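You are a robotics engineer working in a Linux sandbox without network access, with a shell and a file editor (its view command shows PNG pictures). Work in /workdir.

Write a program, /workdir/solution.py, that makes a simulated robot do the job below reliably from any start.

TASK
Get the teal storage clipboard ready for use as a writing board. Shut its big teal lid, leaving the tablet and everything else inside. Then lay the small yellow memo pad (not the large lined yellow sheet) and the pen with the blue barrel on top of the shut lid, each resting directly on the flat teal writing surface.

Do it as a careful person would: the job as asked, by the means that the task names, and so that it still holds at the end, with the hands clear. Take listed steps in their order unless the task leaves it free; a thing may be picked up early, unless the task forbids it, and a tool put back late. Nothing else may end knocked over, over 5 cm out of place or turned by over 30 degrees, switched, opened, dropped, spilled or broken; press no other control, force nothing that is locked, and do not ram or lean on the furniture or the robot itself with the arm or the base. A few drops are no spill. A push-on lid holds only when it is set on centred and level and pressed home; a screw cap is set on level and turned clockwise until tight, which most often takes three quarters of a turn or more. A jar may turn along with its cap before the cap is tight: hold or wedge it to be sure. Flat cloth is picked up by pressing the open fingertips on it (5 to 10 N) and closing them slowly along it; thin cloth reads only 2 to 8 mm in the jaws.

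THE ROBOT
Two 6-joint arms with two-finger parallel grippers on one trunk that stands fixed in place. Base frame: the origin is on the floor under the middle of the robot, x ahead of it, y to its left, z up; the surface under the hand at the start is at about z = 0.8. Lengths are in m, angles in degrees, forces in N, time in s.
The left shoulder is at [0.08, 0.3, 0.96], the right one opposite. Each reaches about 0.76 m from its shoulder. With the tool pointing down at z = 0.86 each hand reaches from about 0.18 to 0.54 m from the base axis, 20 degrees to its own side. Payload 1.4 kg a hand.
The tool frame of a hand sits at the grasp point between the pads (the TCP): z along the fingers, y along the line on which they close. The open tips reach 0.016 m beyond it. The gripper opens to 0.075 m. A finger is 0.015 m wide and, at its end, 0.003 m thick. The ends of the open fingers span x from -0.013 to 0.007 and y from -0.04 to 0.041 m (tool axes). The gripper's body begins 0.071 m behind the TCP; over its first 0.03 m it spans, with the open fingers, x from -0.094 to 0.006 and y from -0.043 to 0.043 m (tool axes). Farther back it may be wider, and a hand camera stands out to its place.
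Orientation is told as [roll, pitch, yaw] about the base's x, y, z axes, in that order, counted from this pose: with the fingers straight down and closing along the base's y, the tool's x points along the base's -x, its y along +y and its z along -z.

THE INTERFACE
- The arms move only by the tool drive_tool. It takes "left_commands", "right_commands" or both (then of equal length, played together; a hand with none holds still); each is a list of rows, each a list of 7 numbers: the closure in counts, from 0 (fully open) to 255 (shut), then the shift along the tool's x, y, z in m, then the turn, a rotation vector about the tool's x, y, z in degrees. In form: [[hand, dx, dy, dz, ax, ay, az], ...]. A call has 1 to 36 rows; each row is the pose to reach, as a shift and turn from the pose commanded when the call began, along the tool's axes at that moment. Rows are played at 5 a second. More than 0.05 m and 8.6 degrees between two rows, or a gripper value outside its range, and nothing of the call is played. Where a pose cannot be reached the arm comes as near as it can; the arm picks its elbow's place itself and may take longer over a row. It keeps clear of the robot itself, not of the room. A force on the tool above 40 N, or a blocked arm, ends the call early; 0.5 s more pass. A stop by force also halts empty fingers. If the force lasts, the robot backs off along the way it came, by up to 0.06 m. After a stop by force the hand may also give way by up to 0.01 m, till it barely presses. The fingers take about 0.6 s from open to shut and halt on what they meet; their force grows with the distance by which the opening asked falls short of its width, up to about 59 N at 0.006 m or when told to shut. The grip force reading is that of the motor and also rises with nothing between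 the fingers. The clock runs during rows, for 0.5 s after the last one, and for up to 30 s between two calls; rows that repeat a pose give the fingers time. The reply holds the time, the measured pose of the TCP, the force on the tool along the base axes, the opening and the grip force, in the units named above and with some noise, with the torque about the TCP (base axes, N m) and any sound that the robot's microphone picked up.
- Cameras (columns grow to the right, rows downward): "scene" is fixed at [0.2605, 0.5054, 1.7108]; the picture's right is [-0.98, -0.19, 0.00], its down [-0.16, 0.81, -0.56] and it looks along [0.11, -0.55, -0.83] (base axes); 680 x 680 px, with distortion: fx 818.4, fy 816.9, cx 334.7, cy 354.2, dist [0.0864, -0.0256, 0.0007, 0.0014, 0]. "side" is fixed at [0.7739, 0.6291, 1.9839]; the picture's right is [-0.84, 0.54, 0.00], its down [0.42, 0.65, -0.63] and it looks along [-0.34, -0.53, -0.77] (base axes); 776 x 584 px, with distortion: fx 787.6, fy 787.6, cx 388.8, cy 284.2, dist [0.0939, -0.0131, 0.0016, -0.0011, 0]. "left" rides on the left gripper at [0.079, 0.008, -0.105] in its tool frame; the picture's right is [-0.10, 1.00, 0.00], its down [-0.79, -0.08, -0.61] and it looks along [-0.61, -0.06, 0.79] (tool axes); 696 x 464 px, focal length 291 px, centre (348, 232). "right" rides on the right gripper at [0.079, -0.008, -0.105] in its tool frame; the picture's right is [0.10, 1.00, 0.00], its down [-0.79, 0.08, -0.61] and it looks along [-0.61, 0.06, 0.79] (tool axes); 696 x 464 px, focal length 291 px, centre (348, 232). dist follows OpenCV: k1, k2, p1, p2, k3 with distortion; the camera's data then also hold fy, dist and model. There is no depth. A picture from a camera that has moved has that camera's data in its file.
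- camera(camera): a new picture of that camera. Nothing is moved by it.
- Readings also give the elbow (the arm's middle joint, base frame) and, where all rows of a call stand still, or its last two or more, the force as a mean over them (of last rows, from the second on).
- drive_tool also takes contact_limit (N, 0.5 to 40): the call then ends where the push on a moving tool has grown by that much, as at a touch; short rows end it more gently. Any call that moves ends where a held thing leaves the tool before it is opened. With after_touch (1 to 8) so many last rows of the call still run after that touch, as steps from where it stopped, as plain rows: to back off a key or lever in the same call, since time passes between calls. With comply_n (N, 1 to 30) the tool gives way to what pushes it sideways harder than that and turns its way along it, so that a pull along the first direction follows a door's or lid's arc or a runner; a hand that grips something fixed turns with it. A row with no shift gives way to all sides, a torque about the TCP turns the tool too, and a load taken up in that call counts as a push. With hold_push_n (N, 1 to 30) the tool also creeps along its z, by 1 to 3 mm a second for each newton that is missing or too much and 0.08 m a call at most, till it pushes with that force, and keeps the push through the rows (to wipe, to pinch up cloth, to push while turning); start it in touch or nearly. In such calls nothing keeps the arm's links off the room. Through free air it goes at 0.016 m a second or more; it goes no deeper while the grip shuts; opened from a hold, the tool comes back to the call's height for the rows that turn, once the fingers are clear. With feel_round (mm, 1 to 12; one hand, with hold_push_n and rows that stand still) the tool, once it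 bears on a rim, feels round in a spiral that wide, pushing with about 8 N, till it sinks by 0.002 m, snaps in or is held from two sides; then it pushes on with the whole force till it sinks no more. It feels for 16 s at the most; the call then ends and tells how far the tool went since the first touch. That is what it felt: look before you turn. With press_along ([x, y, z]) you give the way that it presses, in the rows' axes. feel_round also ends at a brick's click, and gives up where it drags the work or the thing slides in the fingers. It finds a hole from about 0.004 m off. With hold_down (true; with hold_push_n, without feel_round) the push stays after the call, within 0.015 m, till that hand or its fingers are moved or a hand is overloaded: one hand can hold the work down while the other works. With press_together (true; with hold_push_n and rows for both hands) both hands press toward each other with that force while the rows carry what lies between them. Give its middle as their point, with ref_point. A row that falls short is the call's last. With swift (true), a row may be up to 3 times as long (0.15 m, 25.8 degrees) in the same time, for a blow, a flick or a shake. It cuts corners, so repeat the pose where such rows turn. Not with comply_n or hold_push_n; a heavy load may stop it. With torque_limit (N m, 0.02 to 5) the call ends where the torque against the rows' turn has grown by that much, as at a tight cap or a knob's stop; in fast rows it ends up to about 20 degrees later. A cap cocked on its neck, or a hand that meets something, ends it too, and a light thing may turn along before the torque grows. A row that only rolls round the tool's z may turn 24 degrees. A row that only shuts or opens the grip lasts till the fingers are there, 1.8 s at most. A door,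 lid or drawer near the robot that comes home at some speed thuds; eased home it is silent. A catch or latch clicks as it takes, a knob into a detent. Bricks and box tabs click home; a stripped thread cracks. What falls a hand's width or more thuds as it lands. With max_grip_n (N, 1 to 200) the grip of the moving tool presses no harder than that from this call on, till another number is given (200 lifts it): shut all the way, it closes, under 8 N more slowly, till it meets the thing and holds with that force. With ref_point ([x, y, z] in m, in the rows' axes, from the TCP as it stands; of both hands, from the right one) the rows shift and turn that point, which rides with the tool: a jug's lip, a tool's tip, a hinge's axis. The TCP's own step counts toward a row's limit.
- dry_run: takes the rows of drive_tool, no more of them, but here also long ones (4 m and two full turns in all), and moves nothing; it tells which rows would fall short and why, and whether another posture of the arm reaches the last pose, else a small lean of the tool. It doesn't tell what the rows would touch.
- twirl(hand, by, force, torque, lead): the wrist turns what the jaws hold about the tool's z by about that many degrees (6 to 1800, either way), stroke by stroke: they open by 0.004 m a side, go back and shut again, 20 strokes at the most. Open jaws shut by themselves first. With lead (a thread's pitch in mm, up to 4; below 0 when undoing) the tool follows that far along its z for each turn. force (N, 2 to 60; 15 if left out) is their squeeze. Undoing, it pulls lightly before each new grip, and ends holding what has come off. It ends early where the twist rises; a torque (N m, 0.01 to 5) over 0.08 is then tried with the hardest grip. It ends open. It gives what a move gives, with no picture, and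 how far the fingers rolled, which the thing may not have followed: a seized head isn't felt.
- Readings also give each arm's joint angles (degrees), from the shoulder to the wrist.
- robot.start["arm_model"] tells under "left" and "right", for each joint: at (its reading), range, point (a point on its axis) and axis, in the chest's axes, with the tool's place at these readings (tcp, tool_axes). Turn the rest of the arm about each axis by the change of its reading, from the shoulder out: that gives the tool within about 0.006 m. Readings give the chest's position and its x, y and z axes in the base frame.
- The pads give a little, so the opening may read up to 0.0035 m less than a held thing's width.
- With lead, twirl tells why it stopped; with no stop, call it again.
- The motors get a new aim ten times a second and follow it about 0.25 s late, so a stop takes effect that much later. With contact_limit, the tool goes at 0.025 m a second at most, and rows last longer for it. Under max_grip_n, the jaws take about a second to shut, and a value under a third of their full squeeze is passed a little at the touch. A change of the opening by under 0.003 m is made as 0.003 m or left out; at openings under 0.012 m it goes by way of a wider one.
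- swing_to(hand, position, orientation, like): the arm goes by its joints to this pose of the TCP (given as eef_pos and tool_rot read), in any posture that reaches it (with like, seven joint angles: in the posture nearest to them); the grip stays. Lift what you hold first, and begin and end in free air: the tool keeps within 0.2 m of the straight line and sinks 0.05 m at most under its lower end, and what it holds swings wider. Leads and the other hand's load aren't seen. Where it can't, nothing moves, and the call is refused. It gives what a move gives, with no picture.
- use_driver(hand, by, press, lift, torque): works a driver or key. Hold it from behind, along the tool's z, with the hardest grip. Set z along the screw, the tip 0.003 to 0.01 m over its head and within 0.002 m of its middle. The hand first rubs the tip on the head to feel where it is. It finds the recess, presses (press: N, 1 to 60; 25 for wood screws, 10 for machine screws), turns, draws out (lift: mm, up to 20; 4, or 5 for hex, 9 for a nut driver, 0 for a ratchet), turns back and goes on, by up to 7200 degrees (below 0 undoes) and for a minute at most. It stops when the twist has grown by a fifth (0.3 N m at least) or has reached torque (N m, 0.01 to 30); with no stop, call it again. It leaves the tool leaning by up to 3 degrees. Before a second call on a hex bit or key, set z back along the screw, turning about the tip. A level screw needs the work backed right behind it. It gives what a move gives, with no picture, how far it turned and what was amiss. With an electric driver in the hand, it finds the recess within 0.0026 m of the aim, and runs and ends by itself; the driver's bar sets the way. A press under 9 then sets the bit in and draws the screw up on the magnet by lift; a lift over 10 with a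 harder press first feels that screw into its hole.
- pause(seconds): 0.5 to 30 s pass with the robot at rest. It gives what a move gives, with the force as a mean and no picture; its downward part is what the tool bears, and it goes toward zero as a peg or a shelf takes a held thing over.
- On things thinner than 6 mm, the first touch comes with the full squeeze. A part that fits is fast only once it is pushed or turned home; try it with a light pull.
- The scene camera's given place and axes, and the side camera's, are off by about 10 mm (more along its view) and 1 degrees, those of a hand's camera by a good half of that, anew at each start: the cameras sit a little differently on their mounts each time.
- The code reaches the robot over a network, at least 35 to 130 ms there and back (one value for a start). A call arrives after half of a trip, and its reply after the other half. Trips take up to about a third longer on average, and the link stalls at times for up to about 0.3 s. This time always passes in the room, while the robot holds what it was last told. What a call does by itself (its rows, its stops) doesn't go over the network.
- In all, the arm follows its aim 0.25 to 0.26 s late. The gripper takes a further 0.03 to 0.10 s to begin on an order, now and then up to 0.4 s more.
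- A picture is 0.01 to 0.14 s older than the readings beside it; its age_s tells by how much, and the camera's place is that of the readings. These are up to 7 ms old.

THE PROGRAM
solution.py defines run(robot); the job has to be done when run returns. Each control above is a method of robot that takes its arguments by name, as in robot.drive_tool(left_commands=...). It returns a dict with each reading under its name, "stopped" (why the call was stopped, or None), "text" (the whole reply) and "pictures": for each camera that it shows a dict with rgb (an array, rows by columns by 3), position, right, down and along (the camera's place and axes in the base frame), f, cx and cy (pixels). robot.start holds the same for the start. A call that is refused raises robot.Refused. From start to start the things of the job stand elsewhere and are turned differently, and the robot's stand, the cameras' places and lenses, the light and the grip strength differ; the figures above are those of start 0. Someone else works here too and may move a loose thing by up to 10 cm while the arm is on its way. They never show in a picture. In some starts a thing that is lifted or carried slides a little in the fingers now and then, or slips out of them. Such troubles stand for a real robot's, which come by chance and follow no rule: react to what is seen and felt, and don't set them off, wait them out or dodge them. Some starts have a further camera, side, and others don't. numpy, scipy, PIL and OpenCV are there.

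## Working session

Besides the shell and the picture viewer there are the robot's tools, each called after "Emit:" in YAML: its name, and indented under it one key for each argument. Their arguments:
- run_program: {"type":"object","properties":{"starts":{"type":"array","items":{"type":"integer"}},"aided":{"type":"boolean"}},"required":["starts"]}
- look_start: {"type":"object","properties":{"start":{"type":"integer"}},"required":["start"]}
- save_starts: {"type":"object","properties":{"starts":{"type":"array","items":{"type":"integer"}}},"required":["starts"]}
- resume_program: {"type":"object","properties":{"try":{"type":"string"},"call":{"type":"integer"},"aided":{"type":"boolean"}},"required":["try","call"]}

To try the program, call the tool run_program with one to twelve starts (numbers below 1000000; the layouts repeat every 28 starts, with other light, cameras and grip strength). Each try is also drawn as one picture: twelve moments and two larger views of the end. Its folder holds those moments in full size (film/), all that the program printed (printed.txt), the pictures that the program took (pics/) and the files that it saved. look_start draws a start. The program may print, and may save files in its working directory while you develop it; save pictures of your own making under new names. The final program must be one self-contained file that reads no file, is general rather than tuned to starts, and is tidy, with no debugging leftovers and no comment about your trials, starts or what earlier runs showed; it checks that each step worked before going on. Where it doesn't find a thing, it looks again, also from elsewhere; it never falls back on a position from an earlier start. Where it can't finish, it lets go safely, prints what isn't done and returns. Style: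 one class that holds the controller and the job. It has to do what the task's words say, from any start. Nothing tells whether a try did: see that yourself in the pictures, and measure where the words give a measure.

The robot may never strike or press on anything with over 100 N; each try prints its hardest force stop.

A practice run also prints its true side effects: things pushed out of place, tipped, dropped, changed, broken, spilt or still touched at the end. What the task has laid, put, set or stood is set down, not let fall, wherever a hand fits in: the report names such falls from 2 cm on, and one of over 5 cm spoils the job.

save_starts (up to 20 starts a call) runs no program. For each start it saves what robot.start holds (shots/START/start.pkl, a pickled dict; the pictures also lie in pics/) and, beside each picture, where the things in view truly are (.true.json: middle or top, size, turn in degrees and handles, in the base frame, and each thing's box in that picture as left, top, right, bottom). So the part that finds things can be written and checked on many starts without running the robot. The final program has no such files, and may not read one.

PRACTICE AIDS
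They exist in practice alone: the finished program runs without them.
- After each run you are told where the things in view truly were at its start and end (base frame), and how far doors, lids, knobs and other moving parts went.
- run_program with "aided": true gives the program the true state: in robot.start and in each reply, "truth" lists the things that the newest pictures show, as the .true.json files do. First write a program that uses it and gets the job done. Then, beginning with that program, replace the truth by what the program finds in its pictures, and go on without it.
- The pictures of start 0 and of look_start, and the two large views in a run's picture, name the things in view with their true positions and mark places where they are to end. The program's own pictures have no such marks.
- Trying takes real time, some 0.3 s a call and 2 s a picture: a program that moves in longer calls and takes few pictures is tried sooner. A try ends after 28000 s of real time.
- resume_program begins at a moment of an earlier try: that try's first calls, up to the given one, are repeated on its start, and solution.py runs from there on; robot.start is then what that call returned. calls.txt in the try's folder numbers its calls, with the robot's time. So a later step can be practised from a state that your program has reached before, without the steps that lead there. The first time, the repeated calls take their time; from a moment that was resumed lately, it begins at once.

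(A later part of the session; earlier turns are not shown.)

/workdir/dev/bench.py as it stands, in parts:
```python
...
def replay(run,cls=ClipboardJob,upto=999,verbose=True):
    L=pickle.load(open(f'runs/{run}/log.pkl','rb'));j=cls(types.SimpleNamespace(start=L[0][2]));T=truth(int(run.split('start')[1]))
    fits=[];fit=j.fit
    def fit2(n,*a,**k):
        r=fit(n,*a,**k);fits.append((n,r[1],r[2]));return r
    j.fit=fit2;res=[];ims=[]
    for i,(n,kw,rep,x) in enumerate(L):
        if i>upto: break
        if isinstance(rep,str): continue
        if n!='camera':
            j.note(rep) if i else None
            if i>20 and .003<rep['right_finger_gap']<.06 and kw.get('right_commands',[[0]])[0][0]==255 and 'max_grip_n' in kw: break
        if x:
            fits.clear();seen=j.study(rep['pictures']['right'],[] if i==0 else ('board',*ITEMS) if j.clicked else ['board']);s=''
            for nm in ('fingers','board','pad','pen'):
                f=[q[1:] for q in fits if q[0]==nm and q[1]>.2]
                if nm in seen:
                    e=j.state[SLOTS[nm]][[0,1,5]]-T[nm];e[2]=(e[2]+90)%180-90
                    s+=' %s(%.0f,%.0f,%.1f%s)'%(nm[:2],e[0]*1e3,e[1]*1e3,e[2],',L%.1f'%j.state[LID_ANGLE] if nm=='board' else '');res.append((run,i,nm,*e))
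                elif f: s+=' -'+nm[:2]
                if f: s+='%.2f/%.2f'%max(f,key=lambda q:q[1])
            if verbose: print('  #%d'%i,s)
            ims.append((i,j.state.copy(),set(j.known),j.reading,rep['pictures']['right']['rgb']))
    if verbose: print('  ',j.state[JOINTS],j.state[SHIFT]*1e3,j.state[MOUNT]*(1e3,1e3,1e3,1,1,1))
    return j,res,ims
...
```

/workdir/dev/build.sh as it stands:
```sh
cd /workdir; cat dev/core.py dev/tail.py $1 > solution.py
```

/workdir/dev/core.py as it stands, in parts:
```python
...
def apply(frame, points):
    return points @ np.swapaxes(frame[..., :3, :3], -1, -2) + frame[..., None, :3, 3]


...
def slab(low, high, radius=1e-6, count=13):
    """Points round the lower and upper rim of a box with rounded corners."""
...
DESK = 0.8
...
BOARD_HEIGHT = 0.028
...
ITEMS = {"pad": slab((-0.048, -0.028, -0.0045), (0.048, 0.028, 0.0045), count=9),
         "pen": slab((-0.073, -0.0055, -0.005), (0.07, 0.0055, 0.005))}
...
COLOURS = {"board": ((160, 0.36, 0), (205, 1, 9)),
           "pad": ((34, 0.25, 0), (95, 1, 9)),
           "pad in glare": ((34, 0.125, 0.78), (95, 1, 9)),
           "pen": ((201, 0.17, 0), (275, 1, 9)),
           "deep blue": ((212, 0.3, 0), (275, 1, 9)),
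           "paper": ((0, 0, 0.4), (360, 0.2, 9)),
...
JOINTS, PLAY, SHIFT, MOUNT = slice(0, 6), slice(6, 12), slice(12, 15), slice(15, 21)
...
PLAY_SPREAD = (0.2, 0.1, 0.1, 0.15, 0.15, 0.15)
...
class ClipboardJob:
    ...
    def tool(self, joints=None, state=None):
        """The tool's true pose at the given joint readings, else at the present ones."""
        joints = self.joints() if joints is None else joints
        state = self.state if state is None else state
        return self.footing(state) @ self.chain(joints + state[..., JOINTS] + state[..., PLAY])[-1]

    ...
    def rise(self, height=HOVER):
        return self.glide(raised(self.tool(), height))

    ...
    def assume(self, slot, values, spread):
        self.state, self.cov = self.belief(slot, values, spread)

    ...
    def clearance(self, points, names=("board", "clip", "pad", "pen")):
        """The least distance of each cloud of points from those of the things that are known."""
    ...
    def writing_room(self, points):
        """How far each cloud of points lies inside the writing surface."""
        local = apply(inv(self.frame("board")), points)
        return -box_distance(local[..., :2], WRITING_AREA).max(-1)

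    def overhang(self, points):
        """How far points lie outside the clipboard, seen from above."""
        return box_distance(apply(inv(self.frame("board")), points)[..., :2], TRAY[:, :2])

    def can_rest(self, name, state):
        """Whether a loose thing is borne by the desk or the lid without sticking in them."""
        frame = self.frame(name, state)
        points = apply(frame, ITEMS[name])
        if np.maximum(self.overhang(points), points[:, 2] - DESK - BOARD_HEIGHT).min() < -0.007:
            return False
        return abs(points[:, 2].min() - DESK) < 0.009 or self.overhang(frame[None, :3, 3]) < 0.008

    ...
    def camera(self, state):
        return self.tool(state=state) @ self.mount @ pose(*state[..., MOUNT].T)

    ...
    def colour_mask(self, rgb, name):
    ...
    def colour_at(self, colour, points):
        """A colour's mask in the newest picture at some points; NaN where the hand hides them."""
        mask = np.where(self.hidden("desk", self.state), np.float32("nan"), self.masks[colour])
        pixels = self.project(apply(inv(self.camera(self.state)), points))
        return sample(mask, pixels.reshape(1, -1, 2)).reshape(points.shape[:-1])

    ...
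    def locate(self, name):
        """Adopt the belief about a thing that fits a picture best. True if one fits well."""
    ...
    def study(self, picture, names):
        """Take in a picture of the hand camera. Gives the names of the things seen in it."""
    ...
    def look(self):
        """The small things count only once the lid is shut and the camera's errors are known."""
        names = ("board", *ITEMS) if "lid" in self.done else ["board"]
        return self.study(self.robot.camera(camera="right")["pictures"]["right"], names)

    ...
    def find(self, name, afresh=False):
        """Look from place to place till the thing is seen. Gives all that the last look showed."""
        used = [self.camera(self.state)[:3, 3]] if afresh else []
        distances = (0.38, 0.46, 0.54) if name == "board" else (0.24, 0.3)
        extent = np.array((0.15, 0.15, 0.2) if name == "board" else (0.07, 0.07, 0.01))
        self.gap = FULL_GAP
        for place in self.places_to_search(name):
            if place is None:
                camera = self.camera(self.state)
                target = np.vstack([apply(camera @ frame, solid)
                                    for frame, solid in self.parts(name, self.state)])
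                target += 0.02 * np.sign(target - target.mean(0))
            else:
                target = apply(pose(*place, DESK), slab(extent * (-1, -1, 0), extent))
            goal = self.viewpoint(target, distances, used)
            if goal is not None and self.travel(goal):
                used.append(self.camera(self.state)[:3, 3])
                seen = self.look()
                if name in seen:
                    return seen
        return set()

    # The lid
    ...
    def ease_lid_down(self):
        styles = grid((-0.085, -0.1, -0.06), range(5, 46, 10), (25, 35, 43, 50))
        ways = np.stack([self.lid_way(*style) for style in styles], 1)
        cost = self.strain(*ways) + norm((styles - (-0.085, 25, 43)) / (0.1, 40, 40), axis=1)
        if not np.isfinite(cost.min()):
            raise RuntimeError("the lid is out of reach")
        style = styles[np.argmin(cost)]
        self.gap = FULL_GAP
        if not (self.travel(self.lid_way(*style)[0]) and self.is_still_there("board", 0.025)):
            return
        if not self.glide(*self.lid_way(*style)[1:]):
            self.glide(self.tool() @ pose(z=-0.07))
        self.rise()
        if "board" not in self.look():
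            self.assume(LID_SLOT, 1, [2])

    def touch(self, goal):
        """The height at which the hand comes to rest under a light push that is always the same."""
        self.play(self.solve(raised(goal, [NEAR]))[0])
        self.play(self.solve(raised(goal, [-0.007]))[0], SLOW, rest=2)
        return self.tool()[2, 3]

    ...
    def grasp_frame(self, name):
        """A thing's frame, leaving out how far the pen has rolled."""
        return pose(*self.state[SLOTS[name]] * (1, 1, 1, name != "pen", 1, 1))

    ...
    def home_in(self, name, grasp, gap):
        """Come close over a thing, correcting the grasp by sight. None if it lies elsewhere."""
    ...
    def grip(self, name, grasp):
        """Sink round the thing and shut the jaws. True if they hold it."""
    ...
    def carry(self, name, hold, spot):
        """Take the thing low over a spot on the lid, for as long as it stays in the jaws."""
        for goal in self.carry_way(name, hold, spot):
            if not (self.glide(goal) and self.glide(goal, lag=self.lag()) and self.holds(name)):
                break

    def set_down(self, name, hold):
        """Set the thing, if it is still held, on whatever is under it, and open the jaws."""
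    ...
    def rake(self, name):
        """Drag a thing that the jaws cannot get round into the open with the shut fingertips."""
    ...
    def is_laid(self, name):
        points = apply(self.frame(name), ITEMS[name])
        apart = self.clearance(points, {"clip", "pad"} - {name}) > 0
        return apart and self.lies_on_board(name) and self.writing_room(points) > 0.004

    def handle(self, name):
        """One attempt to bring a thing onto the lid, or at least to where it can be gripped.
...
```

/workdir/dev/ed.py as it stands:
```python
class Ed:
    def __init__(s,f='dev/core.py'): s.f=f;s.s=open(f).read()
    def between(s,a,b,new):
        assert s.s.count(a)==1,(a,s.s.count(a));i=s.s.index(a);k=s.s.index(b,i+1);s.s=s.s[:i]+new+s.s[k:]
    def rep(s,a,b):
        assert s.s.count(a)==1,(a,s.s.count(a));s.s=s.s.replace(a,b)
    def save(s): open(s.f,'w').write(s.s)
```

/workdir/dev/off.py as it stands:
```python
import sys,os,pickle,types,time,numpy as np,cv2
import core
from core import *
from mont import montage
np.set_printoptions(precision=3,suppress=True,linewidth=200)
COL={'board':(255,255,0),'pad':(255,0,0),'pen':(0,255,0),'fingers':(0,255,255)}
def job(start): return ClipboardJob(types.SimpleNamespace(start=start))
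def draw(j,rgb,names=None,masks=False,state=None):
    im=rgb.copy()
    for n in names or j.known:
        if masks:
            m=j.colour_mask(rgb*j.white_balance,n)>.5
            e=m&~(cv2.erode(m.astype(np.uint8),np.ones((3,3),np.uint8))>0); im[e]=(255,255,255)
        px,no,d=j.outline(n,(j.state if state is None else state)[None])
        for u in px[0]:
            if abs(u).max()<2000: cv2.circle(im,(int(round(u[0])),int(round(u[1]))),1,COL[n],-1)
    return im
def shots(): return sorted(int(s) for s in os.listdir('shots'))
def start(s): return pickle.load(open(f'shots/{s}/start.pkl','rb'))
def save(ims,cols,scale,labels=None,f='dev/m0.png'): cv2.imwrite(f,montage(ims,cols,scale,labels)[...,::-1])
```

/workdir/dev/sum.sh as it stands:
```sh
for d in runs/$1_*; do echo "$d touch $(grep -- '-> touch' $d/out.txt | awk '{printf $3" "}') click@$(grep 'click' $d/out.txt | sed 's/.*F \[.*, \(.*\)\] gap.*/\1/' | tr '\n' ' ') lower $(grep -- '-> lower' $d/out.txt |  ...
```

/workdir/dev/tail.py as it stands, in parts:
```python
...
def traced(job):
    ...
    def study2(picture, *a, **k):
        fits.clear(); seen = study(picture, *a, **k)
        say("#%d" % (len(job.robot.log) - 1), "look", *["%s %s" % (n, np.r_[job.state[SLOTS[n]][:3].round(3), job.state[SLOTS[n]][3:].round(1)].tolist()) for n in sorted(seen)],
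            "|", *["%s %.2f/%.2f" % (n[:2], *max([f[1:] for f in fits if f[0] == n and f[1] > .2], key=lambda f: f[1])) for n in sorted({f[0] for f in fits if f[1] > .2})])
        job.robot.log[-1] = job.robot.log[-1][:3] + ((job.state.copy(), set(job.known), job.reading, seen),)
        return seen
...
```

```bash
cd /workdir && cat > dev/e1.py <<'EOF'
from ed import Ed
e=Ed()
e.between('    def can_rest','    # Seeing','''    def can_rest(self, name, state):
        """Whether a loose thing is borne by the desk or the lid and sticks in nothing."""
        frame = self.frame(name, state)
        points, middle = apply(frame, ITEMS[name]), frame[None, :3, 3]
        outside = np.maximum(self.overhang(points), points[:, 2] - DESK - BOARD_HEIGHT)
        if outside.min() < -0.007 or self.clearance(middle, ["clip"]) < 0:
            return False
        return abs(points[:, 2].min() - DESK) < 0.009 or self.overhang(middle) < 0.008

''')
e.rep('self.writing_room(points) > 0.004','self.writing_room(points) > 0.007')
e.rep('free = (margin > 0.01) & (room > 0.006)','free = (margin > 0.012) & (room > 0.006)')
e.save()
EOF
python3 dev/e1.py; sed -n '/    def study/,/    def viewpoint/p;/    def holds/,$p' dev/core.py; awk 'length>100' dev/core.py; python3 -m pyflakes dev/core.py
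```

```text
    def study(self, picture, names):
        """Take in a picture of the hand camera. Gives the names of the things seen in it."""
        rgb = picture["rgb"] * self.white_balance
        self.masks = {colour: self.colour_mask(rgb, colour) for colour in COLOURS}
        if "fingers" not in self.known:
            self.locate("fingers")
        seen = {name for name in names if self.locate(name)}
        if "pad" in names and "pad" not in seen:
            self.masks["pad"] = self.masks["pad in glare"]
            if self.locate("pad"):
                seen.add("pad")
        for name in seen & set(ITEMS):
            corner = (ITEMS[name].max(0) + 0.01) * (1, 1, 0)
            rim = apply(self.grasp_frame(name), slab(-corner, corner))
            self.on_teal[name] = np.nansum(self.colour_at("board", rim) - 0.4) > 0
        self.assume(PLAY, 0, PLAY_SPREAD)
        self.seen = seen
        return seen

    def look(self):
        """The small things count only once the lid is shut and the camera's errors are known."""
        names = ("board", *ITEMS) if "lid" in self.done else ["board"]
        return self.study(self.robot.camera(camera="right")["pictures"]["right"], names)

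    def is_still_there(self, name, tolerance):
        """Whether a new picture shows a thing, or failing that its colour, where it was."""
        before = self.frame(name)
        if name not in self.look():
            shown = self.cover(self.parts(name, self.state), 0) & ~self.hidden(name, self.state)
            return self.masks[name][shown].sum() > 0.65 * shown.sum()
        change = inv(before) @ self.frame(name)
        return norm(change[:3, 3]) < tolerance and abs(change[0, 0]) > np.cos(np.radians(10))

    def viewpoint(self, target, distances, used):
    def holds(self, name):
        return abs(self.reading["right_finger_gap"] - np.ptp(ITEMS[name][:, 1])) < 0.006

    def home_in(self, name, grasp, gap):
        """Come close over a thing, correcting the grasp by sight. None if it lies elsewhere."""
        self.gap = gap
        if not self.travel(raised(grasp, HOVER)):
            return None
        self.set_jaws(gap)
        for tolerance in (0, 0.004, 0.007, 0.01):
            before = self.state[SLOTS[name]].copy()
            # From close by, the newest picture has to outweigh the older ones.
            self.cov[SLOTS[name], SLOTS[name]] += np.diag(np.square((0.005, 0.005, 0, 0, 0, 2)))
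            if not self.is_still_there(name, 0.015):
                return None
            now = self.state[SLOTS[name]]
            turn = (now[5] - before[5] + 90) % 180 - 90
            grasp = pose(*now[:3], yaw=turn) @ pose(*-before[:3]) @ grasp
            if norm((now - before)[:3]) < tolerance:
                break
            self.glide(raised(grasp, NEAR))
        return grasp

    def grip(self, name, grasp):
        """Sink round the thing and shut the jaws. True if they hold it."""
        gap = self.gap
        landing = apply(grasp, grid((-0.004, 0.004), (-gap / 2, gap / 2), [TIP]))
        on_paper = np.nanmax(np.r_[0, self.colour_at("paper", landing)]) > 0.5
        # Only beside a thing that lies flat do the fingertips find something to stop on.
        borne = self.lies_flat(name) and not self.lies_on_board(name)
        # A slanting hand has to sink on while its lower finger closes in.
        firmly = borne and not on_paper and abs(grasp[2, 1]) > 0.05
        if self.lower(grasp, 0.03 if borne else 0.002, firmly) < 0.02:
            if on_paper:
                self.lift_off()
            self.set_jaws(0)
            if self.holds(name):
                return True
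            self.set_jaws(gap)
        self.misses[name] += 1
        return False

    def carry(self, name, hold, spot):
        """Take the thing low over a spot on the lid, for as long as it stays in the jaws."""
        for goal in self.carry_way(name, hold, spot):
            if not (self.glide(goal) and self.glide(goal, lag=self.lag()) and self.holds(name)):
                break

    def set_down(self, name, hold):
        """Set the thing, if it is still held, on whatever is under it, and open the jaws."""
        place, solid = self.tool() @ inv(hold), ITEMS[name]
        level = DESK + BOARD_HEIGHT * (self.overhang(apply(place, solid)).min() < 0)
        goal = resting(self.tool(), self.load(name, hold), level)
        if self.holds(name) and goal[2, 3] < self.tool()[2, 3]:
            self.lower(goal)
        x, y, *_, yaw = values_of(place)
        self.assume(SLOTS[name], (x, y, level + solid[:, 2].max(), 0, 0, yaw), FLAT_SPREAD)
        self.set_jaws(OPENINGS[name][0])

    def rake(self, name):
        """Drag a thing that the jaws cannot get round into the open with the shut fingertips."""
        points = apply(self.frame(name), ITEMS[name])
        top = self.frame(name)[:3, 3] + (0, 0, ITEMS[name][:, 2].max())
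        ways = apply(pose(yaw=range(0, 360, 15)), grid((0.015, 0.03, 0.05), [0], [0]))
        moved = points + ways[:, :, None]
        room = self.clearance(moved, self.neighbours(name))
        if self.lies_on_board(name):
            room = np.minimum(room, self.writing_room(moved))
        # The desk is sure to go on under the hand's first place; toward the robot it ends.
        astray = top + ways[:, -1] - self.home_tool[:3, 3]
        cost = norm(astray, axis=1) + 3 * np.maximum(0, -astray[:, 0])
        way = ways[np.argmin(cost - 2 * np.minimum(room, 0.03).sum(1)), -1]
        goal = self.fingertip_pose([top - 0.06 * way, top + way])
        if self.hover_shut(goal):
            self.lower(goal, firmly=True)
            self.glide(pose(*way) @ raised(self.tool(), -0.002), step=SLOW, lag=self.lag())

    def is_laid(self, name):
        points = apply(self.frame(name), ITEMS[name])
        apart = self.clearance(points, {"clip", "pad"} - {name}) > 0
        return apart and self.lies_on_board(name) and self.writing_room(points) > 0.007

    def handle(self, name):
        """One attempt to bring a thing onto the lid, or at least to where it can be gripped.

        True if it only showed that the thing lies elsewhere.
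        """
        plan = self.plan(name) if self.misses[name] < 2 else None
        if plan is None:
            self.misses[name] = 0
            self.rake(name)
            return False
        grasp = self.home_in(name, *plan[:2])
        if grasp is None:
            return name in self.seen
        if self.grip(name, grasp):
            hold = inv(self.grasp_frame(name)) @ self.tool()
            try:
                self.carry(name, hold, plan[2] @ inv(hold))
            finally:
                self.set_down(name, hold)
        return False

    def lay_things(self):
        """Work till the lid, and both things on it, have been seen since the last touch."""
        attempts = dict.fromkeys(ITEMS, 0)
        while True:
            seen = self.find("board")
            if not seen:
                raise RuntimeError("the clipboard was lost from sight")
            # A thing that keeps failing lets the other go first.
            for name in sorted(ITEMS, key=lambda name: attempts[name] // 4):
                if not (name in seen and self.is_laid(name) or self.find(name)):
                    continue
                if not self.is_laid(name):
                    if attempts[name] < 12:
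                        break
                elif self.on_teal[name]:
                    self.done.add(name)
            else:
                return
            attempts[name] += 1
            self.done -= set(ITEMS)
            for _ in range(3):
                moved = self.handle(name)
                self.rise()
                if not moved:
                    break

    # The job

    def move_left_hand_aside(self):
        rows = [[0, 0.01 * k, 0.025 * k, -0.012 * k, 0, 0, -4 * k] for k in range(1, 5)]
        self.note(self.robot.drive_tool(left_commands=rows))

    def work(self):
        self.study(self.robot.start["pictures"]["right"], [])
        self.move_left_hand_aside()
        if not self.find("board"):
            raise RuntimeError("the clipboard was not found")
        self.shut_lid()
        self.lay_things()

    def withdraw(self):
        if self.gap < FULL_GAP:
            self.set_jaws(FULL_GAP)
            self.rise()
        self.travel(raised(self.home_tool, 0.1))

    def run(self):
        for stage in (self.work, self.withdraw):
            try:
                stage()
            except (RuntimeError, self.robot.Refused) as trouble:
                print("Stopped:", trouble)
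        left = [step for name, step in STEPS.items() if name not in self.done]
        print("Not done: " + "; ".join(left) if left else "The clipboard is ready.")


def run(robot):
    ClipboardJob(robot).run()
python3.13: No module named pyflakes
```

```bash
cd /workdir && cat > dev/e1.py <<'EOF'
from ed import Ed
e=Ed()
e.between('    def study','    def is_still_there','''    def study(self, picture, names):
        """Take in a picture of the hand camera, and note which of the named things it shows."""
        rgb = picture["rgb"] * self.white_balance
        self.masks = {colour: self.colour_mask(rgb, colour) for colour in COLOURS}
        if "fingers" not in self.known:
            self.locate("fingers")
        self.seen = {name for name in names if self.locate(name)}
        if "pad" in names and "pad" not in self.seen:
            self.masks["pad"] = self.masks["pad in glare"]
            if self.locate("pad"):
                self.seen.add("pad")
        for name in self.seen & set(ITEMS):
            corner = (ITEMS[name].max(0) + 0.01) * (1, 1, 0)
            rim = apply(self.grasp_frame(name), slab(-corner, corner))
            self.on_teal[name] = np.nansum(self.colour_at("board", rim) - 0.4) > 0
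        self.assume(PLAY, 0, PLAY_SPREAD)

    def look_for(self, name):
        """Take a picture. True if it shows the thing."""
        # The small things count only once the lid is shut and the camera's errors are known.
        names = ("board", *ITEMS) if "lid" in self.done else ["board"]
        self.study(self.robot.camera(camera="right")["pictures"]["right"], names)
        return name in self.seen

''')
e.rep('        if name not in self.look():\n','        if not self.look_for(name):\n')
e.rep('''        """Look from place to place till the thing is seen. Gives all that the last look showed."""''','''        """Look from place to place till the thing is seen. False if it is seen nowhere."""''')
e.rep('''                seen = self.look()
                if name in seen:
                    return seen
        return set()
''','''                if self.look_for(name):
                    return True
        return False
''')
e.rep('if "board" not in self.look():','if not self.look_for("board"):')
e.between('    def handle(self','    # The job','''    def handle(self, name, replans=2):
        """One attempt to bring a thing onto the lid, or at least to where it can be gripped."""
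        plan = self.plan(name) if self.misses[name] < 2 else None
        if plan is None:
            self.misses[name] = 0
            self.rake(name)
            return
        grasp, gap, release = plan
        grasp = self.home_in(name, grasp, gap)
        if grasp is None:
            if replans and name in self.seen:
                self.rise()
                self.handle(name, replans - 1)
        elif self.grip(name, grasp):
            hold = inv(self.grasp_frame(name)) @ self.tool()
            try:
                self.carry(name, hold, release @ inv(hold))
            finally:
                self.set_down(name, hold)

    def lay_things(self):
        """Work till the lid, and both things on it, have been seen since the last touch."""
        attempts = dict.fromkeys(ITEMS, 0)
        while True:
            if not self.find("board"):
                raise RuntimeError("the clipboard was lost from sight")
            seen = self.seen
            # A thing that keeps failing lets the other go first.
            for name in sorted(ITEMS, key=lambda name: attempts[name] // 4):
                if not (name in seen and self.is_laid(name) or self.find(name)):
                    continue
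                if not self.is_laid(name):
                    if attempts[name] < 12:
                        break
                elif self.on_teal[name]:
                    self.done.add(name)
            else:
                return
            attempts[name] += 1
            self.done -= set(ITEMS)
            self.handle(name)
            self.rise()

''')
e.rep('except (RuntimeError, self.robot.Refused) as trouble','except (RuntimeError, ValueError, cv2.error, self.robot.Refused) as trouble')
e.s=e.s.rstrip('\n')+'\n'
e.save()
t=Ed('dev/tail.py');t.rep('seen = study(picture, *a, **k)','study(picture, *a, **k); seen = job.seen');t.save()
t=Ed('dev/bench.py');t.rep("seen=j.study(","j.study(");t.rep("else ['board']);s=''","else ['board']);s='';seen=j.seen");t.save()
EOF
python3 dev/e1.py; grep -n "self.look()" dev/core.py dev/x_*.py; grep -h -o "heard[^]]*" runs/02*/out.txt | sort | uniq -c; python3 - <<'EOF'
import ast,re
s=open('/workdir/dev/core.py').read();t=ast.parse(s)
names=[n.name for n in ast.walk(t) if isinstance(n,ast.FunctionDef)]+[x.id for n in t.body if isinstance(n,ast.Assign) for x in ast.walk(n.targets[0]) if isinstance(x,ast.Name)]
print([n for n in names if len(re.findall(r'\b'+n+r'\b',s))<2], max(map(len,s.split('\n'))), s.count('\n'))
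EOF
sh dev/build.sh; python3 -c "import solution"
```

```text
     10 heard: click'
['__init__'] 100 1112
```

Emit:
run_program:
  starts: [170,173,176,178,180,181]

```text
start 170: the program ran to its end; ended at 159 s after 86 calls; force stops 0; side effects: none; picture: runs/022_start170/film.png
truly, at the start (base frame, m): teal clipboard lid middle [0.449, 0.182, 0.941], turned to 91.0 degrees (shut 0.0, open 110.0); memo pad middle [0.474, -0.157, 0.804], turned -12.0 degrees; teal clipboard writing board top [0.435, 0.184, 0.941], turned 89.0 degrees; blue ballpoint pen middle [0.555, -0.27, 0.805], turned 33.0 degrees; blue pen button middle [0.497, -0.309, 0.805], slid to -0.0 (shut 0.0, open 0.005); visit form middle [0.445, -0.442, 0.8], its own corners [[0.309, -0.329, 0.8], [0.302, -0.545, 0.801], [0.581, -0.555, 0.8], [0.588, -0.339, 0.8]], 100% lying open; teal clipboard clip middle [0.571, 0.185, 0.941], turned to -0.0 degrees (shut 0.0, open 50.0); teal clipboard latch middle [0.425, 0.171, 1.063], turned to -0.0 degrees (shut 0.0, open 30.0); teal storage clipboard middle [0.421, 0.048, 0.814], turned -91.0 degrees; tablet middle [0.47, 0.048, 0.81], turned -90.0 degrees; tablet volume-down key middle [0.507, -0.044, 0.812], slid to -0.0 (shut 0.0, open 0.001); teal clipboard pen flap middle [0.258, 0.05, 0.825], turned to -0.0 degrees (shut 0.0, open 91.0); black ballpoint pen middle [0.27, 0.039, 0.808], turned -90.0 degrees; tablet volume-up key middle [0.529, -0.044, 0.812], slid to -0.0 (shut 0.0, open 0.001); memo pad middle [0.313, -0.009, 0.807], turned -91.0 degrees; tablet power key middle [0.567, -0.044, 0.812], slid to -0.0 (shut 0.0, open 0.001)
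truly, at the end (base frame, m): teal clipboard lid middle [0.446, 0.047, 0.826], turned to -0.0 degrees (shut 0.0, open 110.0); memo pad middle [0.344, 0.045, 0.832], turned 84.0 degrees; teal clipboard writing board top [0.433, 0.047, 0.828], turned -91.0 degrees; blue ballpoint pen middle [0.427, 0.049, 0.833], turned 63.0 degrees; visit form middle [0.445, -0.442, 0.8], its own corners [[0.309, -0.329, 0.8], [0.302, -0.545, 0.801], [0.581, -0.555, 0.8], [0.588, -0.339, 0.8]], 100% lying open; lab request pad middle [0.425, 0.615, 0.805], turned -84.0 degrees; teal clipboard latch middle [0.421, -0.074, 0.812], turned to -0.0 degrees (shut 0.0, open 30.0); black pen button middle [0.269, 0.109, 0.808], slid to -0.0 (shut 0.0, open 0.005); blue pen button middle [0.397, -0.014, 0.833], slid to -0.0 (shut 0.0, open 0.005); memo pad middle [0.313, -0.009, 0.807], turned -91.0 degrees; teal storage clipboard middle [0.421, 0.048, 0.814], turned -91.0 degrees; teal clipboard pen flap middle [0.258, 0.051, 0.825], turned to -0.0 degrees (shut 0.0, open 91.0); black ballpoint pen middle [0.27, 0.04, 0.808], turned -90.0 degrees; tablet middle [0.47, 0.048, 0.81], turned -90.0 degrees; pen pot middle [0.715, 0.52, 0.849], turned -90.0 degrees; touch stylus middle [0.251, 0.029, 0.807], turned 88.0 degrees
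truly, parts that move: teal clipboard lid turns from 0 (shut) to 110 (open) degrees: 91 at the start, -0 to 91 on the way, -0 at the end; blue pen button slides from 0 (shut) to 5 (open) mm: -0 at the start, -0 to -0 on the way, -0 at the end; teal clipboard clip turns from 0 (shut) to 50 (open) degrees: -0 at the start, -0 to -0 on the way, -0 at the end; teal clipboard latch turns from 0 (shut) to 30 (open) degrees: -0 at the start, -0 to 9.5 on the way, -0 at the end; tablet volume-down key slides from 0 (shut) to 1 (open) mm: -0 at the start, -0 to -0 on the way, -0 at the end; teal clipboard pen flap turns from 0 (shut) to 91 (open) degrees: -0 at the start, -0 to -0 on the way, -0 at the end; tablet volume-up key slides from 0 (shut) to 1 (open) mm: -0 at the start, -0 to -0 on the way, -0 at the end; tablet power key slides from 0 (shut) to 1 (open) mm: -0 at the start, -0 to -0 on the way, -0 at the end
The clipboard is ready.

start 173: the program ran to its end; ended at 148 s after 85 calls; force stops 0; side effects: none; picture: runs/022_start173/film.png
truly, at the start (base frame, m): teal clipboard lid middle [0.449, 0.182, 0.941], turned to 91.0 degrees (shut 0.0, open 110.0); memo pad middle [0.319, -0.161, 0.804], turned -132.0 degrees; teal clipboard writing board top [0.435, 0.184, 0.941], turned 89.0 degrees; blue ballpoint pen middle [0.428, -0.162, 0.805], turned 59.0 degrees; blue pen button middle [0.393, -0.222, 0.805], slid to -0.0 (shut 0.0, open 0.005); visit form middle [0.445, -0.442, 0.8], its own corners [[0.309, -0.329, 0.8], [0.302, -0.545, 0.801], [0.581, -0.555, 0.8], [0.588, -0.339, 0.8]], 100% lying open; teal clipboard clip middle [0.571, 0.185, 0.941], turned to -0.0 degrees (shut 0.0, open 50.0); teal clipboard latch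 middle [0.425, 0.171, 1.063], turned to -0.0 degrees (shut 0.0, open 30.0); teal storage clipboard middle [0.421, 0.048, 0.814], turned -91.0 degrees; tablet middle [0.47, 0.048, 0.81], turned -90.0 degrees; tablet volume-down key middle [0.507, -0.044, 0.812], slid to -0.0 (shut 0.0, open 0.001); teal clipboard pen flap middle [0.258, 0.05, 0.825], turned to -0.0 degrees (shut 0.0, open 91.0); black ballpoint pen middle [0.27, 0.039, 0.808], turned -90.0 degrees; tablet volume-up key middle [0.529, -0.044, 0.812], slid to -0.0 (shut 0.0, open 0.001); memo pad middle [0.313, -0.009, 0.807], turned -91.0 degrees; tablet power key middle [0.567, -0.044, 0.812], slid to -0.0 (shut 0.0, open 0.001)
truly, at the end (base frame, m): teal clipboard lid middle [0.446, 0.047, 0.826], turned to -0.0 degrees (shut 0.0, open 110.0); memo pad middle [0.346, 0.004, 0.832], turned -88.0 degrees; teal clipboard writing board top [0.433, 0.047, 0.828], turned -91.0 degrees; blue ballpoint pen middle [0.449, 0.046, 0.833], turned 60.0 degrees; visit form middle [0.445, -0.442, 0.8], its own corners [[0.309, -0.329, 0.8], [0.302, -0.545, 0.801], [0.581, -0.555, 0.8], [0.588, -0.339, 0.8]], 100% lying open; lab request pad middle [0.425, 0.615, 0.805], turned -84.0 degrees; teal clipboard latch middle [0.421, -0.075, 0.812], turned to -0.0 degrees (shut 0.0, open 30.0); blue pen button middle [0.415, -0.015, 0.833], slid to -0.0 (shut 0.0, open 0.005); memo pad middle [0.313, -0.009, 0.807], turned -91.0 degrees; teal clipboard pen flap middle [0.258, 0.05, 0.825], turned to -0.0 degrees (shut 0.0, open 91.0); teal storage clipboard middle [0.422, 0.047, 0.814], turned -91.0 degrees; black ballpoint pen middle [0.27, 0.039, 0.808], turned -90.0 degrees; pen pot middle [0.715, 0.52, 0.849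], turned -90.0 degrees; tablet middle [0.47, 0.048, 0.81], turned -90.0 degrees; touch stylus middle [0.251, 0.029, 0.807], turned 88.0 degrees; teal clipboard clip middle [0.568, 0.045, 0.831], turned to -0.0 degrees (shut 0.0, open 50.0)
truly, parts that move: teal clipboard lid turns from 0 (shut) to 110 (open) degrees: 91 at the start, -0 to 91 on the way, -0 at the end; blue pen button slides from 0 (shut) to 5 (open) mm: -0 at the start, -0 to -0 on the way, -0 at the end; teal clipboard clip turns from 0 (shut) to 50 (open) degrees: -0 at the start, -0 to -0 on the way, -0 at the end; teal clipboard latch turns from 0 (shut) to 30 (open) degrees: -0 at the start, -0 to 8.7 on the way, -0 at the end; tablet volume-down key slides from 0 (shut) to 1 (open) mm: -0 at the start, -0 to -0 on the way, -0 at the end; teal clipboard pen flap turns from 0 (shut) to 91 (open) degrees: -0 at the start, -0 to -0 on the way, -0 at the end; tablet volume-up key slides from 0 (shut) to 1 (open) mm: -0 at the start, -0 to -0 on the way, -0 at the end; tablet power key slides from 0 (shut) to 1 (open) mm: -0 at the start, -0 to -0 on the way, -0 at the end
The clipboard is ready.

start 176: the program ran to its end; ended at 153 s after 84 calls; force stops 0; side effects: none; picture: runs/022_start176/film.png
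truly, at the start (base frame, m): teal clipboard lid middle [0.449, 0.082, 0.941], turned to 91.0 degrees (shut 0.0, open 110.0); memo pad middle [0.473, -0.262, 0.804], turned 8.0 degrees; teal clipboard writing board top [0.435, 0.084, 0.941], turned 89.0 degrees; blue ballpoint pen middle [0.603, -0.284, 0.805], turned -22.0 degrees; blue pen button middle [0.538, -0.259, 0.805], slid to -0.0 (shut 0.0, open 0.005); tablet volume-down key middle [0.507, -0.144, 0.812], slid to -0.0 (shut 0.0, open 0.001); memo pad middle [0.313, -0.109, 0.807], turned -91.0 degrees; lab request pad middle [0.425, 0.515, 0.805], turned -84.0 degrees; teal storage clipboard middle [0.421, -0.052, 0.814], turned -91.0 degrees; visit form middle [0.445, -0.542, 0.8], its own corners [[0.309, -0.429, 0.8], [0.302, -0.645, 0.801], [0.581, -0.655, 0.8], [0.588, -0.439, 0.8]], 100% lying open; tablet middle [0.47, -0.052, 0.81], turned -90.0 degrees; touch stylus middle [0.251, -0.071, 0.807], turned 88.0 degrees; teal clipboard clip middle [0.571, 0.085, 0.941], turned to -0.0 degrees (shut 0.0, open 50.0); black ballpoint pen middle [0.27, -0.061, 0.808], turned -90.0 degrees; teal clipboard latch middle [0.425, 0.071, 1.063], turned to -0.0 degrees (shut 0.0, open 30.0); teal clipboard pen flap middle [0.258, -0.05, 0.825], turned to -0.0 degrees (shut 0.0, open 91.0)
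truly, at the end (base frame, m): teal clipboard lid middle [0.446, -0.053, 0.826], turned to -0.0 degrees (shut 0.0, open 110.0); memo pad middle [0.346, -0.058, 0.832], turned 84.0 degrees; teal clipboard writing board top [0.433, -0.053, 0.828], turned -91.0 degrees; blue ballpoint pen middle [0.467, -0.055, 0.833], turned -52.0 degrees; lab request pad middle [0.425, 0.515, 0.805], turned -84.0 degrees; teal clipboard latch middle [0.421, -0.175, 0.812], turned to -0.0 degrees (shut 0.0, open 30.0); memo pad middle [0.313, -0.109, 0.807], turned -91.0 degrees; teal storage clipboard middle [0.421, -0.052, 0.814], turned -91.0 degrees; tablet middle [0.47, -0.052, 0.81], turned -90.0 degrees; visit form middle [0.445, -0.542, 0.8], its own corners [[0.309, -0.429, 0.8], [0.302, -0.645, 0.801], [0.581, -0.655, 0.8], [0.588, -0.439, 0.8]], 100% lying open; touch stylus middle [0.251, -0.071, 0.807], turned 88.0 degrees; black ballpoint pen middle [0.27, -0.061, 0.808], turned -90.0 degrees; teal clipboard pen flap middle [0.258, -0.049, 0.825], turned to -0.0 degrees (shut 0.0, open 91.0); teal clipboard clip middle [0.568, -0.055, 0.831], turned to -0.0 degrees (shut 0.0, open 50.0); blue pen button middle [0.424, 0.0, 0.833], slid to -0.0 (shut 0.0, open 0.005); rubber stamp middle [0.63, 0.585, 0.839], turned -82.0 degrees
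truly, parts that move: teal clipboard lid turns from 0 (shut) to 110 (open) degrees: 91 at the start, -0 to 91 on the way, -0 at the end; blue pen button slides from 0 (shut) to 5 (open) mm: -0 at the start, -0 to -0 on the way, -0 at the end; tablet volume-down key slides from 0 (shut) to 1 (open) mm: -0 at the start, -0 to -0 on the way, -0 at the end; teal clipboard clip turns from 0 (shut) to 50 (open) degrees: -0 at the start, -0 to -0 on the way, -0 at the end; teal clipboard latch turns from 0 (shut) to 30 (open) degrees: -0 at the start, -0 to 9.3 on the way, -0 at the end; teal clipboard pen flap turns from 0 (shut) to 91 (open) degrees: -0 at the start, -0 to -0 on the way, -0 at the end; ink pad lid turns from 0 (shut) to 115 (open) degrees: -0 at the start, -0 to -0 on the way, -0 at the end; black pen button slides from 0 (shut) to 5 (open) mm: -0 at the start, -0 to -0 on the way, -0 at the end
The clipboard is ready.

start 178: the program ran to its end; ended at 153 s after 80 calls; force stops 0; side effects: none; picture: runs/022_start178/film.png
truly, at the start (base frame, m): teal clipboard lid middle [0.449, 0.132, 0.941], turned to 91.0 degrees (shut 0.0, open 110.0); memo pad middle [0.35, -0.227, 0.804], turned -165.0 degrees; teal clipboard writing board top [0.435, 0.134, 0.941], turned 89.0 degrees; blue ballpoint pen middle [0.447, -0.219, 0.805], turned 92.0 degrees; blue pen button middle [0.451, -0.289, 0.805], slid to -0.0 (shut 0.0, open 0.005); visit form middle [0.445, -0.492, 0.8], its own corners [[0.309, -0.379, 0.8], [0.302, -0.595, 0.801], [0.581, -0.605, 0.8], [0.588, -0.389, 0.8]], 100% lying open; tablet volume-down key middle [0.507, -0.094, 0.812], slid to -0.0 (shut 0.0, open 0.001); teal clipboard clip middle [0.571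, 0.135, 0.941], turned to -0.0 degrees (shut 0.0, open 50.0); teal clipboard latch middle [0.425, 0.121, 1.063], turned to -0.0 degrees (shut 0.0, open 30.0); memo pad middle [0.313, -0.059, 0.807], turned -91.0 degrees; lab request pad middle [0.425, 0.565, 0.805], turned -84.0 degrees; teal storage clipboard middle [0.421, -0.002, 0.814], turned -91.0 degrees; tablet middle [0.47, -0.002, 0.81], turned -90.0 degrees; touch stylus middle [0.251, -0.021, 0.807], turned 88.0 degrees; black ballpoint pen middle [0.27, -0.011, 0.808], turned -90.0 degrees; teal clipboard pen flap middle [0.258, 0.0, 0.825], turned to -0.0 degrees (shut 0.0, open 91.0)
truly, at the end (base frame, m): teal clipboard lid middle [0.446, -0.003, 0.826], turned to -0.0 degrees (shut 0.0, open 110.0); memo pad middle [0.351, -0.005, 0.832], turned -89.0 degrees; teal clipboard writing board top [0.433, -0.003, 0.828], turned -91.0 degrees; blue ballpoint pen middle [0.421, -0.002, 0.833], turned 108.0 degrees; lab request pad middle [0.425, 0.565, 0.805], turned -84.0 degrees; teal clipboard latch middle [0.421, -0.125, 0.812], turned to -0.0 degrees (shut 0.0, open 30.0); visit form middle [0.445, -0.492, 0.8], its own corners [[0.309, -0.379, 0.8], [0.302, -0.595, 0.801], [0.581, -0.605, 0.8], [0.588, -0.389, 0.8]], 100% lying open; blue pen button middle [0.444, -0.068, 0.833], slid to -0.0 (shut 0.0, open 0.005); memo pad middle [0.313, -0.059, 0.807], turned -91.0 degrees; teal storage clipboard middle [0.421, -0.002, 0.814], turned -91.0 degrees; tablet middle [0.47, -0.002, 0.81], turned -90.0 degrees; touch stylus middle [0.251, -0.021, 0.807], turned 88.0 degrees; black ballpoint pen middle [0.27, -0.011, 0.808], turned -90.0 degrees; teal clipboard pen flap middle [0.257, 0.001, 0.825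], turned to -0.0 degrees (shut 0.0, open 91.0); screen cloth middle [0.392, 0.74, 0.801], its own corners [[0.312, 0.815, 0.801], [0.319, 0.67, 0.801], [0.464, 0.67, 0.801], [0.457, 0.814, 0.801]], 100% lying open; teal clipboard clip middle [0.568, -0.005, 0.831], turned to -0.0 degrees (shut 0.0, open 50.0)
truly, parts that move: teal clipboard lid turns from 0 (shut) to 110 (open) degrees: 91 at the start, -0 to 91 on the way, -0 at the end; blue pen button slides from 0 (shut) to 5 (open) mm: -0 at the start, -0 to -0 on the way, -0 at the end; tablet volume-down key slides from 0 (shut) to 1 (open) mm: -0 at the start, -0 to -0 on the way, -0 at the end; teal clipboard clip turns from 0 (shut) to 50 (open) degrees: -0 at the start, -0 to -0 on the way, -0 at the end; teal clipboard latch turns from 0 (shut) to 30 (open) degrees: -0 at the start, -0 to 8.8 on the way, -0 at the end; teal clipboard pen flap turns from 0 (shut) to 91 (open) degrees: -0 at the start, -0 to -0 on the way, -0 at the end; ink pad lid turns from 0 (shut) to 115 (open) degrees: -0 at the start, -0 to -0 on the way, -0 at the end; black pen button slides from 0 (shut) to 5 (open) mm: -0 at the start, -0 to -0 on the way, -0 at the end
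The clipboard is ready.

start 180: the program ran to its end; ended at 142 s after 80 calls; force stops 0; side effects: none; picture: runs/022_start180/film.png
truly, at the start (base frame, m): teal clipboard lid middle [0.399, 0.132, 0.941], turned to 91.0 degrees (shut 0.0, open 110.0); memo pad middle [0.332, -0.175, 0.804], turned 8.0 degrees; teal clipboard writing board top [0.385, 0.134, 0.941], turned 89.0 degrees; blue ballpoint pen middle [0.521, -0.192, 0.805], turned -169.0 degrees; teal clipboard clip middle [0.521, 0.135, 0.941], turned to -0.0 degrees (shut 0.0, open 50.0); visit form middle [0.395, -0.492, 0.8], its own corners [[0.259, -0.379, 0.8], [0.252, -0.595, 0.801], [0.531, -0.605, 0.8], [0.538, -0.389, 0.8]], 100% lying open; tablet volume-down key middle [0.457, -0.094, 0.812], slid to -0.0 (shut 0.0, open 0.001); tablet volume-up key middle [0.479, -0.094, 0.812], slid to -0.0 (shut 0.0, open 0.001); blue pen button middle [0.59, -0.179, 0.805], slid to -0.0 (shut 0.0, open 0.005); tablet power key middle [0.517, -0.094, 0.812], slid to -0.0 (shut 0.0, open 0.001); teal clipboard latch middle [0.375, 0.121, 1.063], turned to -0.0 degrees (shut 0.0, open 30.0); lab request pad middle [0.375, 0.565, 0.805], turned -84.0 degrees; memo pad middle [0.263, -0.059, 0.807], turned -91.0 degrees; tablet middle [0.42, -0.002, 0.81], turned -90.0 degrees; teal storage clipboard middle [0.371, -0.002, 0.814], turned -91.0 degrees; pen pot middle [0.665, 0.47, 0.849], turned -90.0 degrees
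truly, at the end (base frame, m): teal clipboard lid middle [0.396, -0.003, 0.826], turned to -0.0 degrees (shut 0.0, open 110.0); memo pad middle [0.297, -0.006, 0.832], turned 84.0 degrees; teal clipboard writing board top [0.383, -0.003, 0.828], turned -91.0 degrees; blue ballpoint pen middle [0.395, -0.001, 0.833], turned 117.0 degrees; lab request pad middle [0.375, 0.565, 0.805], turned -84.0 degrees; teal clipboard latch middle [0.371, -0.124, 0.812], turned to -0.0 degrees (shut 0.0, open 30.0); visit form middle [0.395, -0.492, 0.8], its own corners [[0.259, -0.379, 0.8], [0.252, -0.595, 0.801], [0.531, -0.605, 0.8], [0.538, -0.389, 0.8]], 100% lying open; blue pen button middle [0.427, -0.063, 0.833], slid to -0.0 (shut 0.0, open 0.005); memo pad middle [0.263, -0.059, 0.807], turned -91.0 degrees; pen pot middle [0.665, 0.47, 0.849], turned -90.0 degrees; rubber stamp middle [0.58, 0.635, 0.839], turned -82.0 degrees; tablet middle [0.42, -0.002, 0.81], turned -90.0 degrees; teal storage clipboard middle [0.371, -0.002, 0.814], turned -91.0 degrees; teal clipboard clip middle [0.518, -0.005, 0.831], turned to -0.0 degrees (shut 0.0, open 50.0); screen cloth middle [0.342, 0.74, 0.801], its own corners [[0.262, 0.815, 0.801], [0.269, 0.67, 0.801], [0.414, 0.67, 0.801], [0.407, 0.814, 0.801]], 100% lying open; touch stylus middle [0.201, -0.021, 0.807], turned 88.0 degrees
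truly, parts that move: teal clipboard lid turns from 0 (shut) to 110 (open) degrees: 91 at the start, -0 to 91 on the way, -0 at the end; teal clipboard clip turns from 0 (shut) to 50 (open) degrees: -0 at the start, -0 to -0 on the way, -0 at the end; tablet volume-down key slides from 0 (shut) to 1 (open) mm: -0 at the start, -0 to -0 on the way, -0 at the end; tablet volume-up key slides from 0 (shut) to 1 (open) mm: -0 at the start, -0 to -0 on the way, -0 at the end; blue pen button slides from 0 (shut) to 5 (open) mm: -0 at the start, -0 to -0 on the way, -0 at the end; tablet power key slides from 0 (shut) to 1 (open) mm: -0 at the start, -0 to -0 on the way, -0 at the end; teal clipboard latch turns from 0 (shut) to 30 (open) degrees: -0 at the start, -0 to 9 on the way, -0 at the end; teal clipboard pen flap turns from 0 (shut) to 91 (open) degrees: -0 at the start, -0 to -0 on the way, -0 at the end
The clipboard is ready.

start 181: the program ran to its end; ended at 203 s after 118 calls; force stops 0; side effects: none; picture: runs/022_start181/film.png
truly, at the start (base frame, m): teal clipboard lid middle [0.399, 0.132, 0.941], turned to 91.0 degrees (shut 0.0, open 110.0); memo pad middle [0.411, -0.328, 0.804], turned -154.0 degrees; teal clipboard writing board top [0.385, 0.134, 0.941], turned 89.0 degrees; blue ballpoint pen middle [0.506, -0.21, 0.805], turned -55.0 degrees; blue pen button middle [0.465, -0.154, 0.805], slid to -0.0 (shut 0.0, open 0.005); visit form middle [0.395, -0.492, 0.8], its own corners [[0.259, -0.379, 0.8], [0.252, -0.595, 0.801], [0.531, -0.605, 0.8], [0.538, -0.389, 0.8]], 100% lying open; teal clipboard clip middle [0.521, 0.135, 0.941], turned to -0.0 degrees (shut 0.0, open 50.0); tablet volume-down key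 middle [0.457, -0.094, 0.812], slid to -0.0 (shut 0.0, open 0.001); tablet volume-up key middle [0.479, -0.094, 0.812], slid to -0.0 (shut 0.0, open 0.001); teal clipboard latch middle [0.375, 0.121, 1.063], turned to -0.0 degrees (shut 0.0, open 30.0); tablet power key middle [0.517, -0.094, 0.812], slid to -0.0 (shut 0.0, open 0.001); lab request pad middle [0.375, 0.565, 0.805], turned -84.0 degrees; memo pad middle [0.263, -0.059, 0.807], turned -91.0 degrees; tablet middle [0.42, -0.002, 0.81], turned -90.0 degrees; teal storage clipboard middle [0.371, -0.002, 0.814], turned -91.0 degrees; pen pot middle [0.665, 0.47, 0.849], turned -90.0 degrees
truly, at the end (base frame, m): teal clipboard lid middle [0.396, -0.003, 0.826], turned to -0.0 degrees (shut 0.0, open 110.0); memo pad middle [0.299, -0.001, 0.832], turned -94.0 degrees; teal clipboard writing board top [0.383, -0.002, 0.828], turned -91.0 degrees; blue ballpoint pen middle [0.422, -0.008, 0.833], turned -54.0 degrees; lab request pad middle [0.375, 0.565, 0.805], turned -84.0 degrees; teal clipboard latch middle [0.371, -0.124, 0.812], turned to -0.0 degrees (shut 0.0, open 30.0); visit form middle [0.395, -0.492, 0.8], its own corners [[0.259, -0.379, 0.8], [0.252, -0.595, 0.801], [0.531, -0.605, 0.8], [0.538, -0.389, 0.8]], 100% lying open; memo pad middle [0.263, -0.059, 0.807], turned -91.0 degrees; pen pot middle [0.665, 0.47, 0.849], turned -90.0 degrees; rubber stamp middle [0.58, 0.635, 0.839], turned -82.0 degrees; tablet middle [0.42, -0.002, 0.81], turned -90.0 degrees; teal storage clipboard middle [0.372, -0.002, 0.814], turned -91.0 degrees; teal clipboard clip middle [0.518, -0.005, 0.831], turned to -0.0 degrees (shut 0.0, open 50.0); screen cloth middle [0.342, 0.74, 0.801], its own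 corners [[0.262, 0.815, 0.801], [0.269, 0.67, 0.801], [0.414, 0.67, 0.801], [0.407, 0.814, 0.801]], 100% lying open; touch stylus middle [0.201, -0.021, 0.807], turned 88.0 degrees; black ballpoint pen middle [0.22, -0.01, 0.808], turned -90.0 degrees
truly, parts that move: teal clipboard lid turns from 0 (shut) to 110 (open) degrees: 91 at the start, -0 to 91 on the way, -0 at the end; blue pen button slides from 0 (shut) to 5 (open) mm: -0 at the start, -0 to -0 on the way, -0 at the end; teal clipboard clip turns from 0 (shut) to 50 (open) degrees: -0 at the start, -0 to -0 on the way, -0 at the end; tablet volume-down key slides from 0 (shut) to 1 (open) mm: -0 at the start, -0 to -0 on the way, -0 at the end; tablet volume-up key slides from 0 (shut) to 1 (open) mm: -0 at the start, -0 to -0 on the way, -0 at the end; teal clipboard latch turns from 0 (shut) to 30 (open) degrees: -0 at the start, -0 to 7 on the way, -0 at the end; tablet power key slides from 0 (shut) to 1 (open) mm: -0 at the start, -0 to -0 on the way, -0 at the end; teal clipboard pen flap turns from 0 (shut) to 91 (open) degrees: -0 at the start, -0 to -0 on the way, -0 at the end
The clipboard is ready.
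```

```bash
cd /workdir && sh dev/sum.sh 022 | cut -c1-200; cp dev/core.py dev/core_v4.py; cp dev/core.py solution.py; python3 -c "import solution; print('ok')"; grep -n -i -E "open\(|pickle|trial|debug|truth|start [0-9]" solution.py
```

```text
runs/022_start170 touch 0.8470 0.8430  click@6.7  lower 0.0005 0.0006 0.0013 0.0001  pick True True  rake 0 stay 0 looks 17 
runs/022_start173 touch 0.8483 0.8444  click@6.3  lower -0.0005 0.0008 0.0005 0.0005  pick True True  rake 0 stay 0 looks 17 
runs/022_start176 touch 0.8467 0.8430  click@6.6  lower -0.0006 0.0010 0.0035 -0.0020  pick True True  rake 0 stay 0 looks 16 
runs/022_start178 touch 0.8477 0.8439  click@7.9  lower -0.0006 0.0001 0.0007 0.0013  pick True True  rake 0 stay 0 looks 15 
runs/022_start180 touch 0.8470 0.8438  click@7.2  lower -0.0004 0.0029 0.0029 0.0012  pick True True  rake 0 stay 0 looks 15 
runs/022_start181 touch 0.8462 0.8436  click@10.0  lower 0.0002 0.0003 0.0004 0.0034 0.0022 0.0004  pick True True True True  rake 0 stay 2 looks 23 gap 0.0401 stopped in row 10 (right hand): the held
gap 0.0462 stopped in row 5 (right hand): the held thing left the tool; the commanded pose is now the measured one 
ok
```

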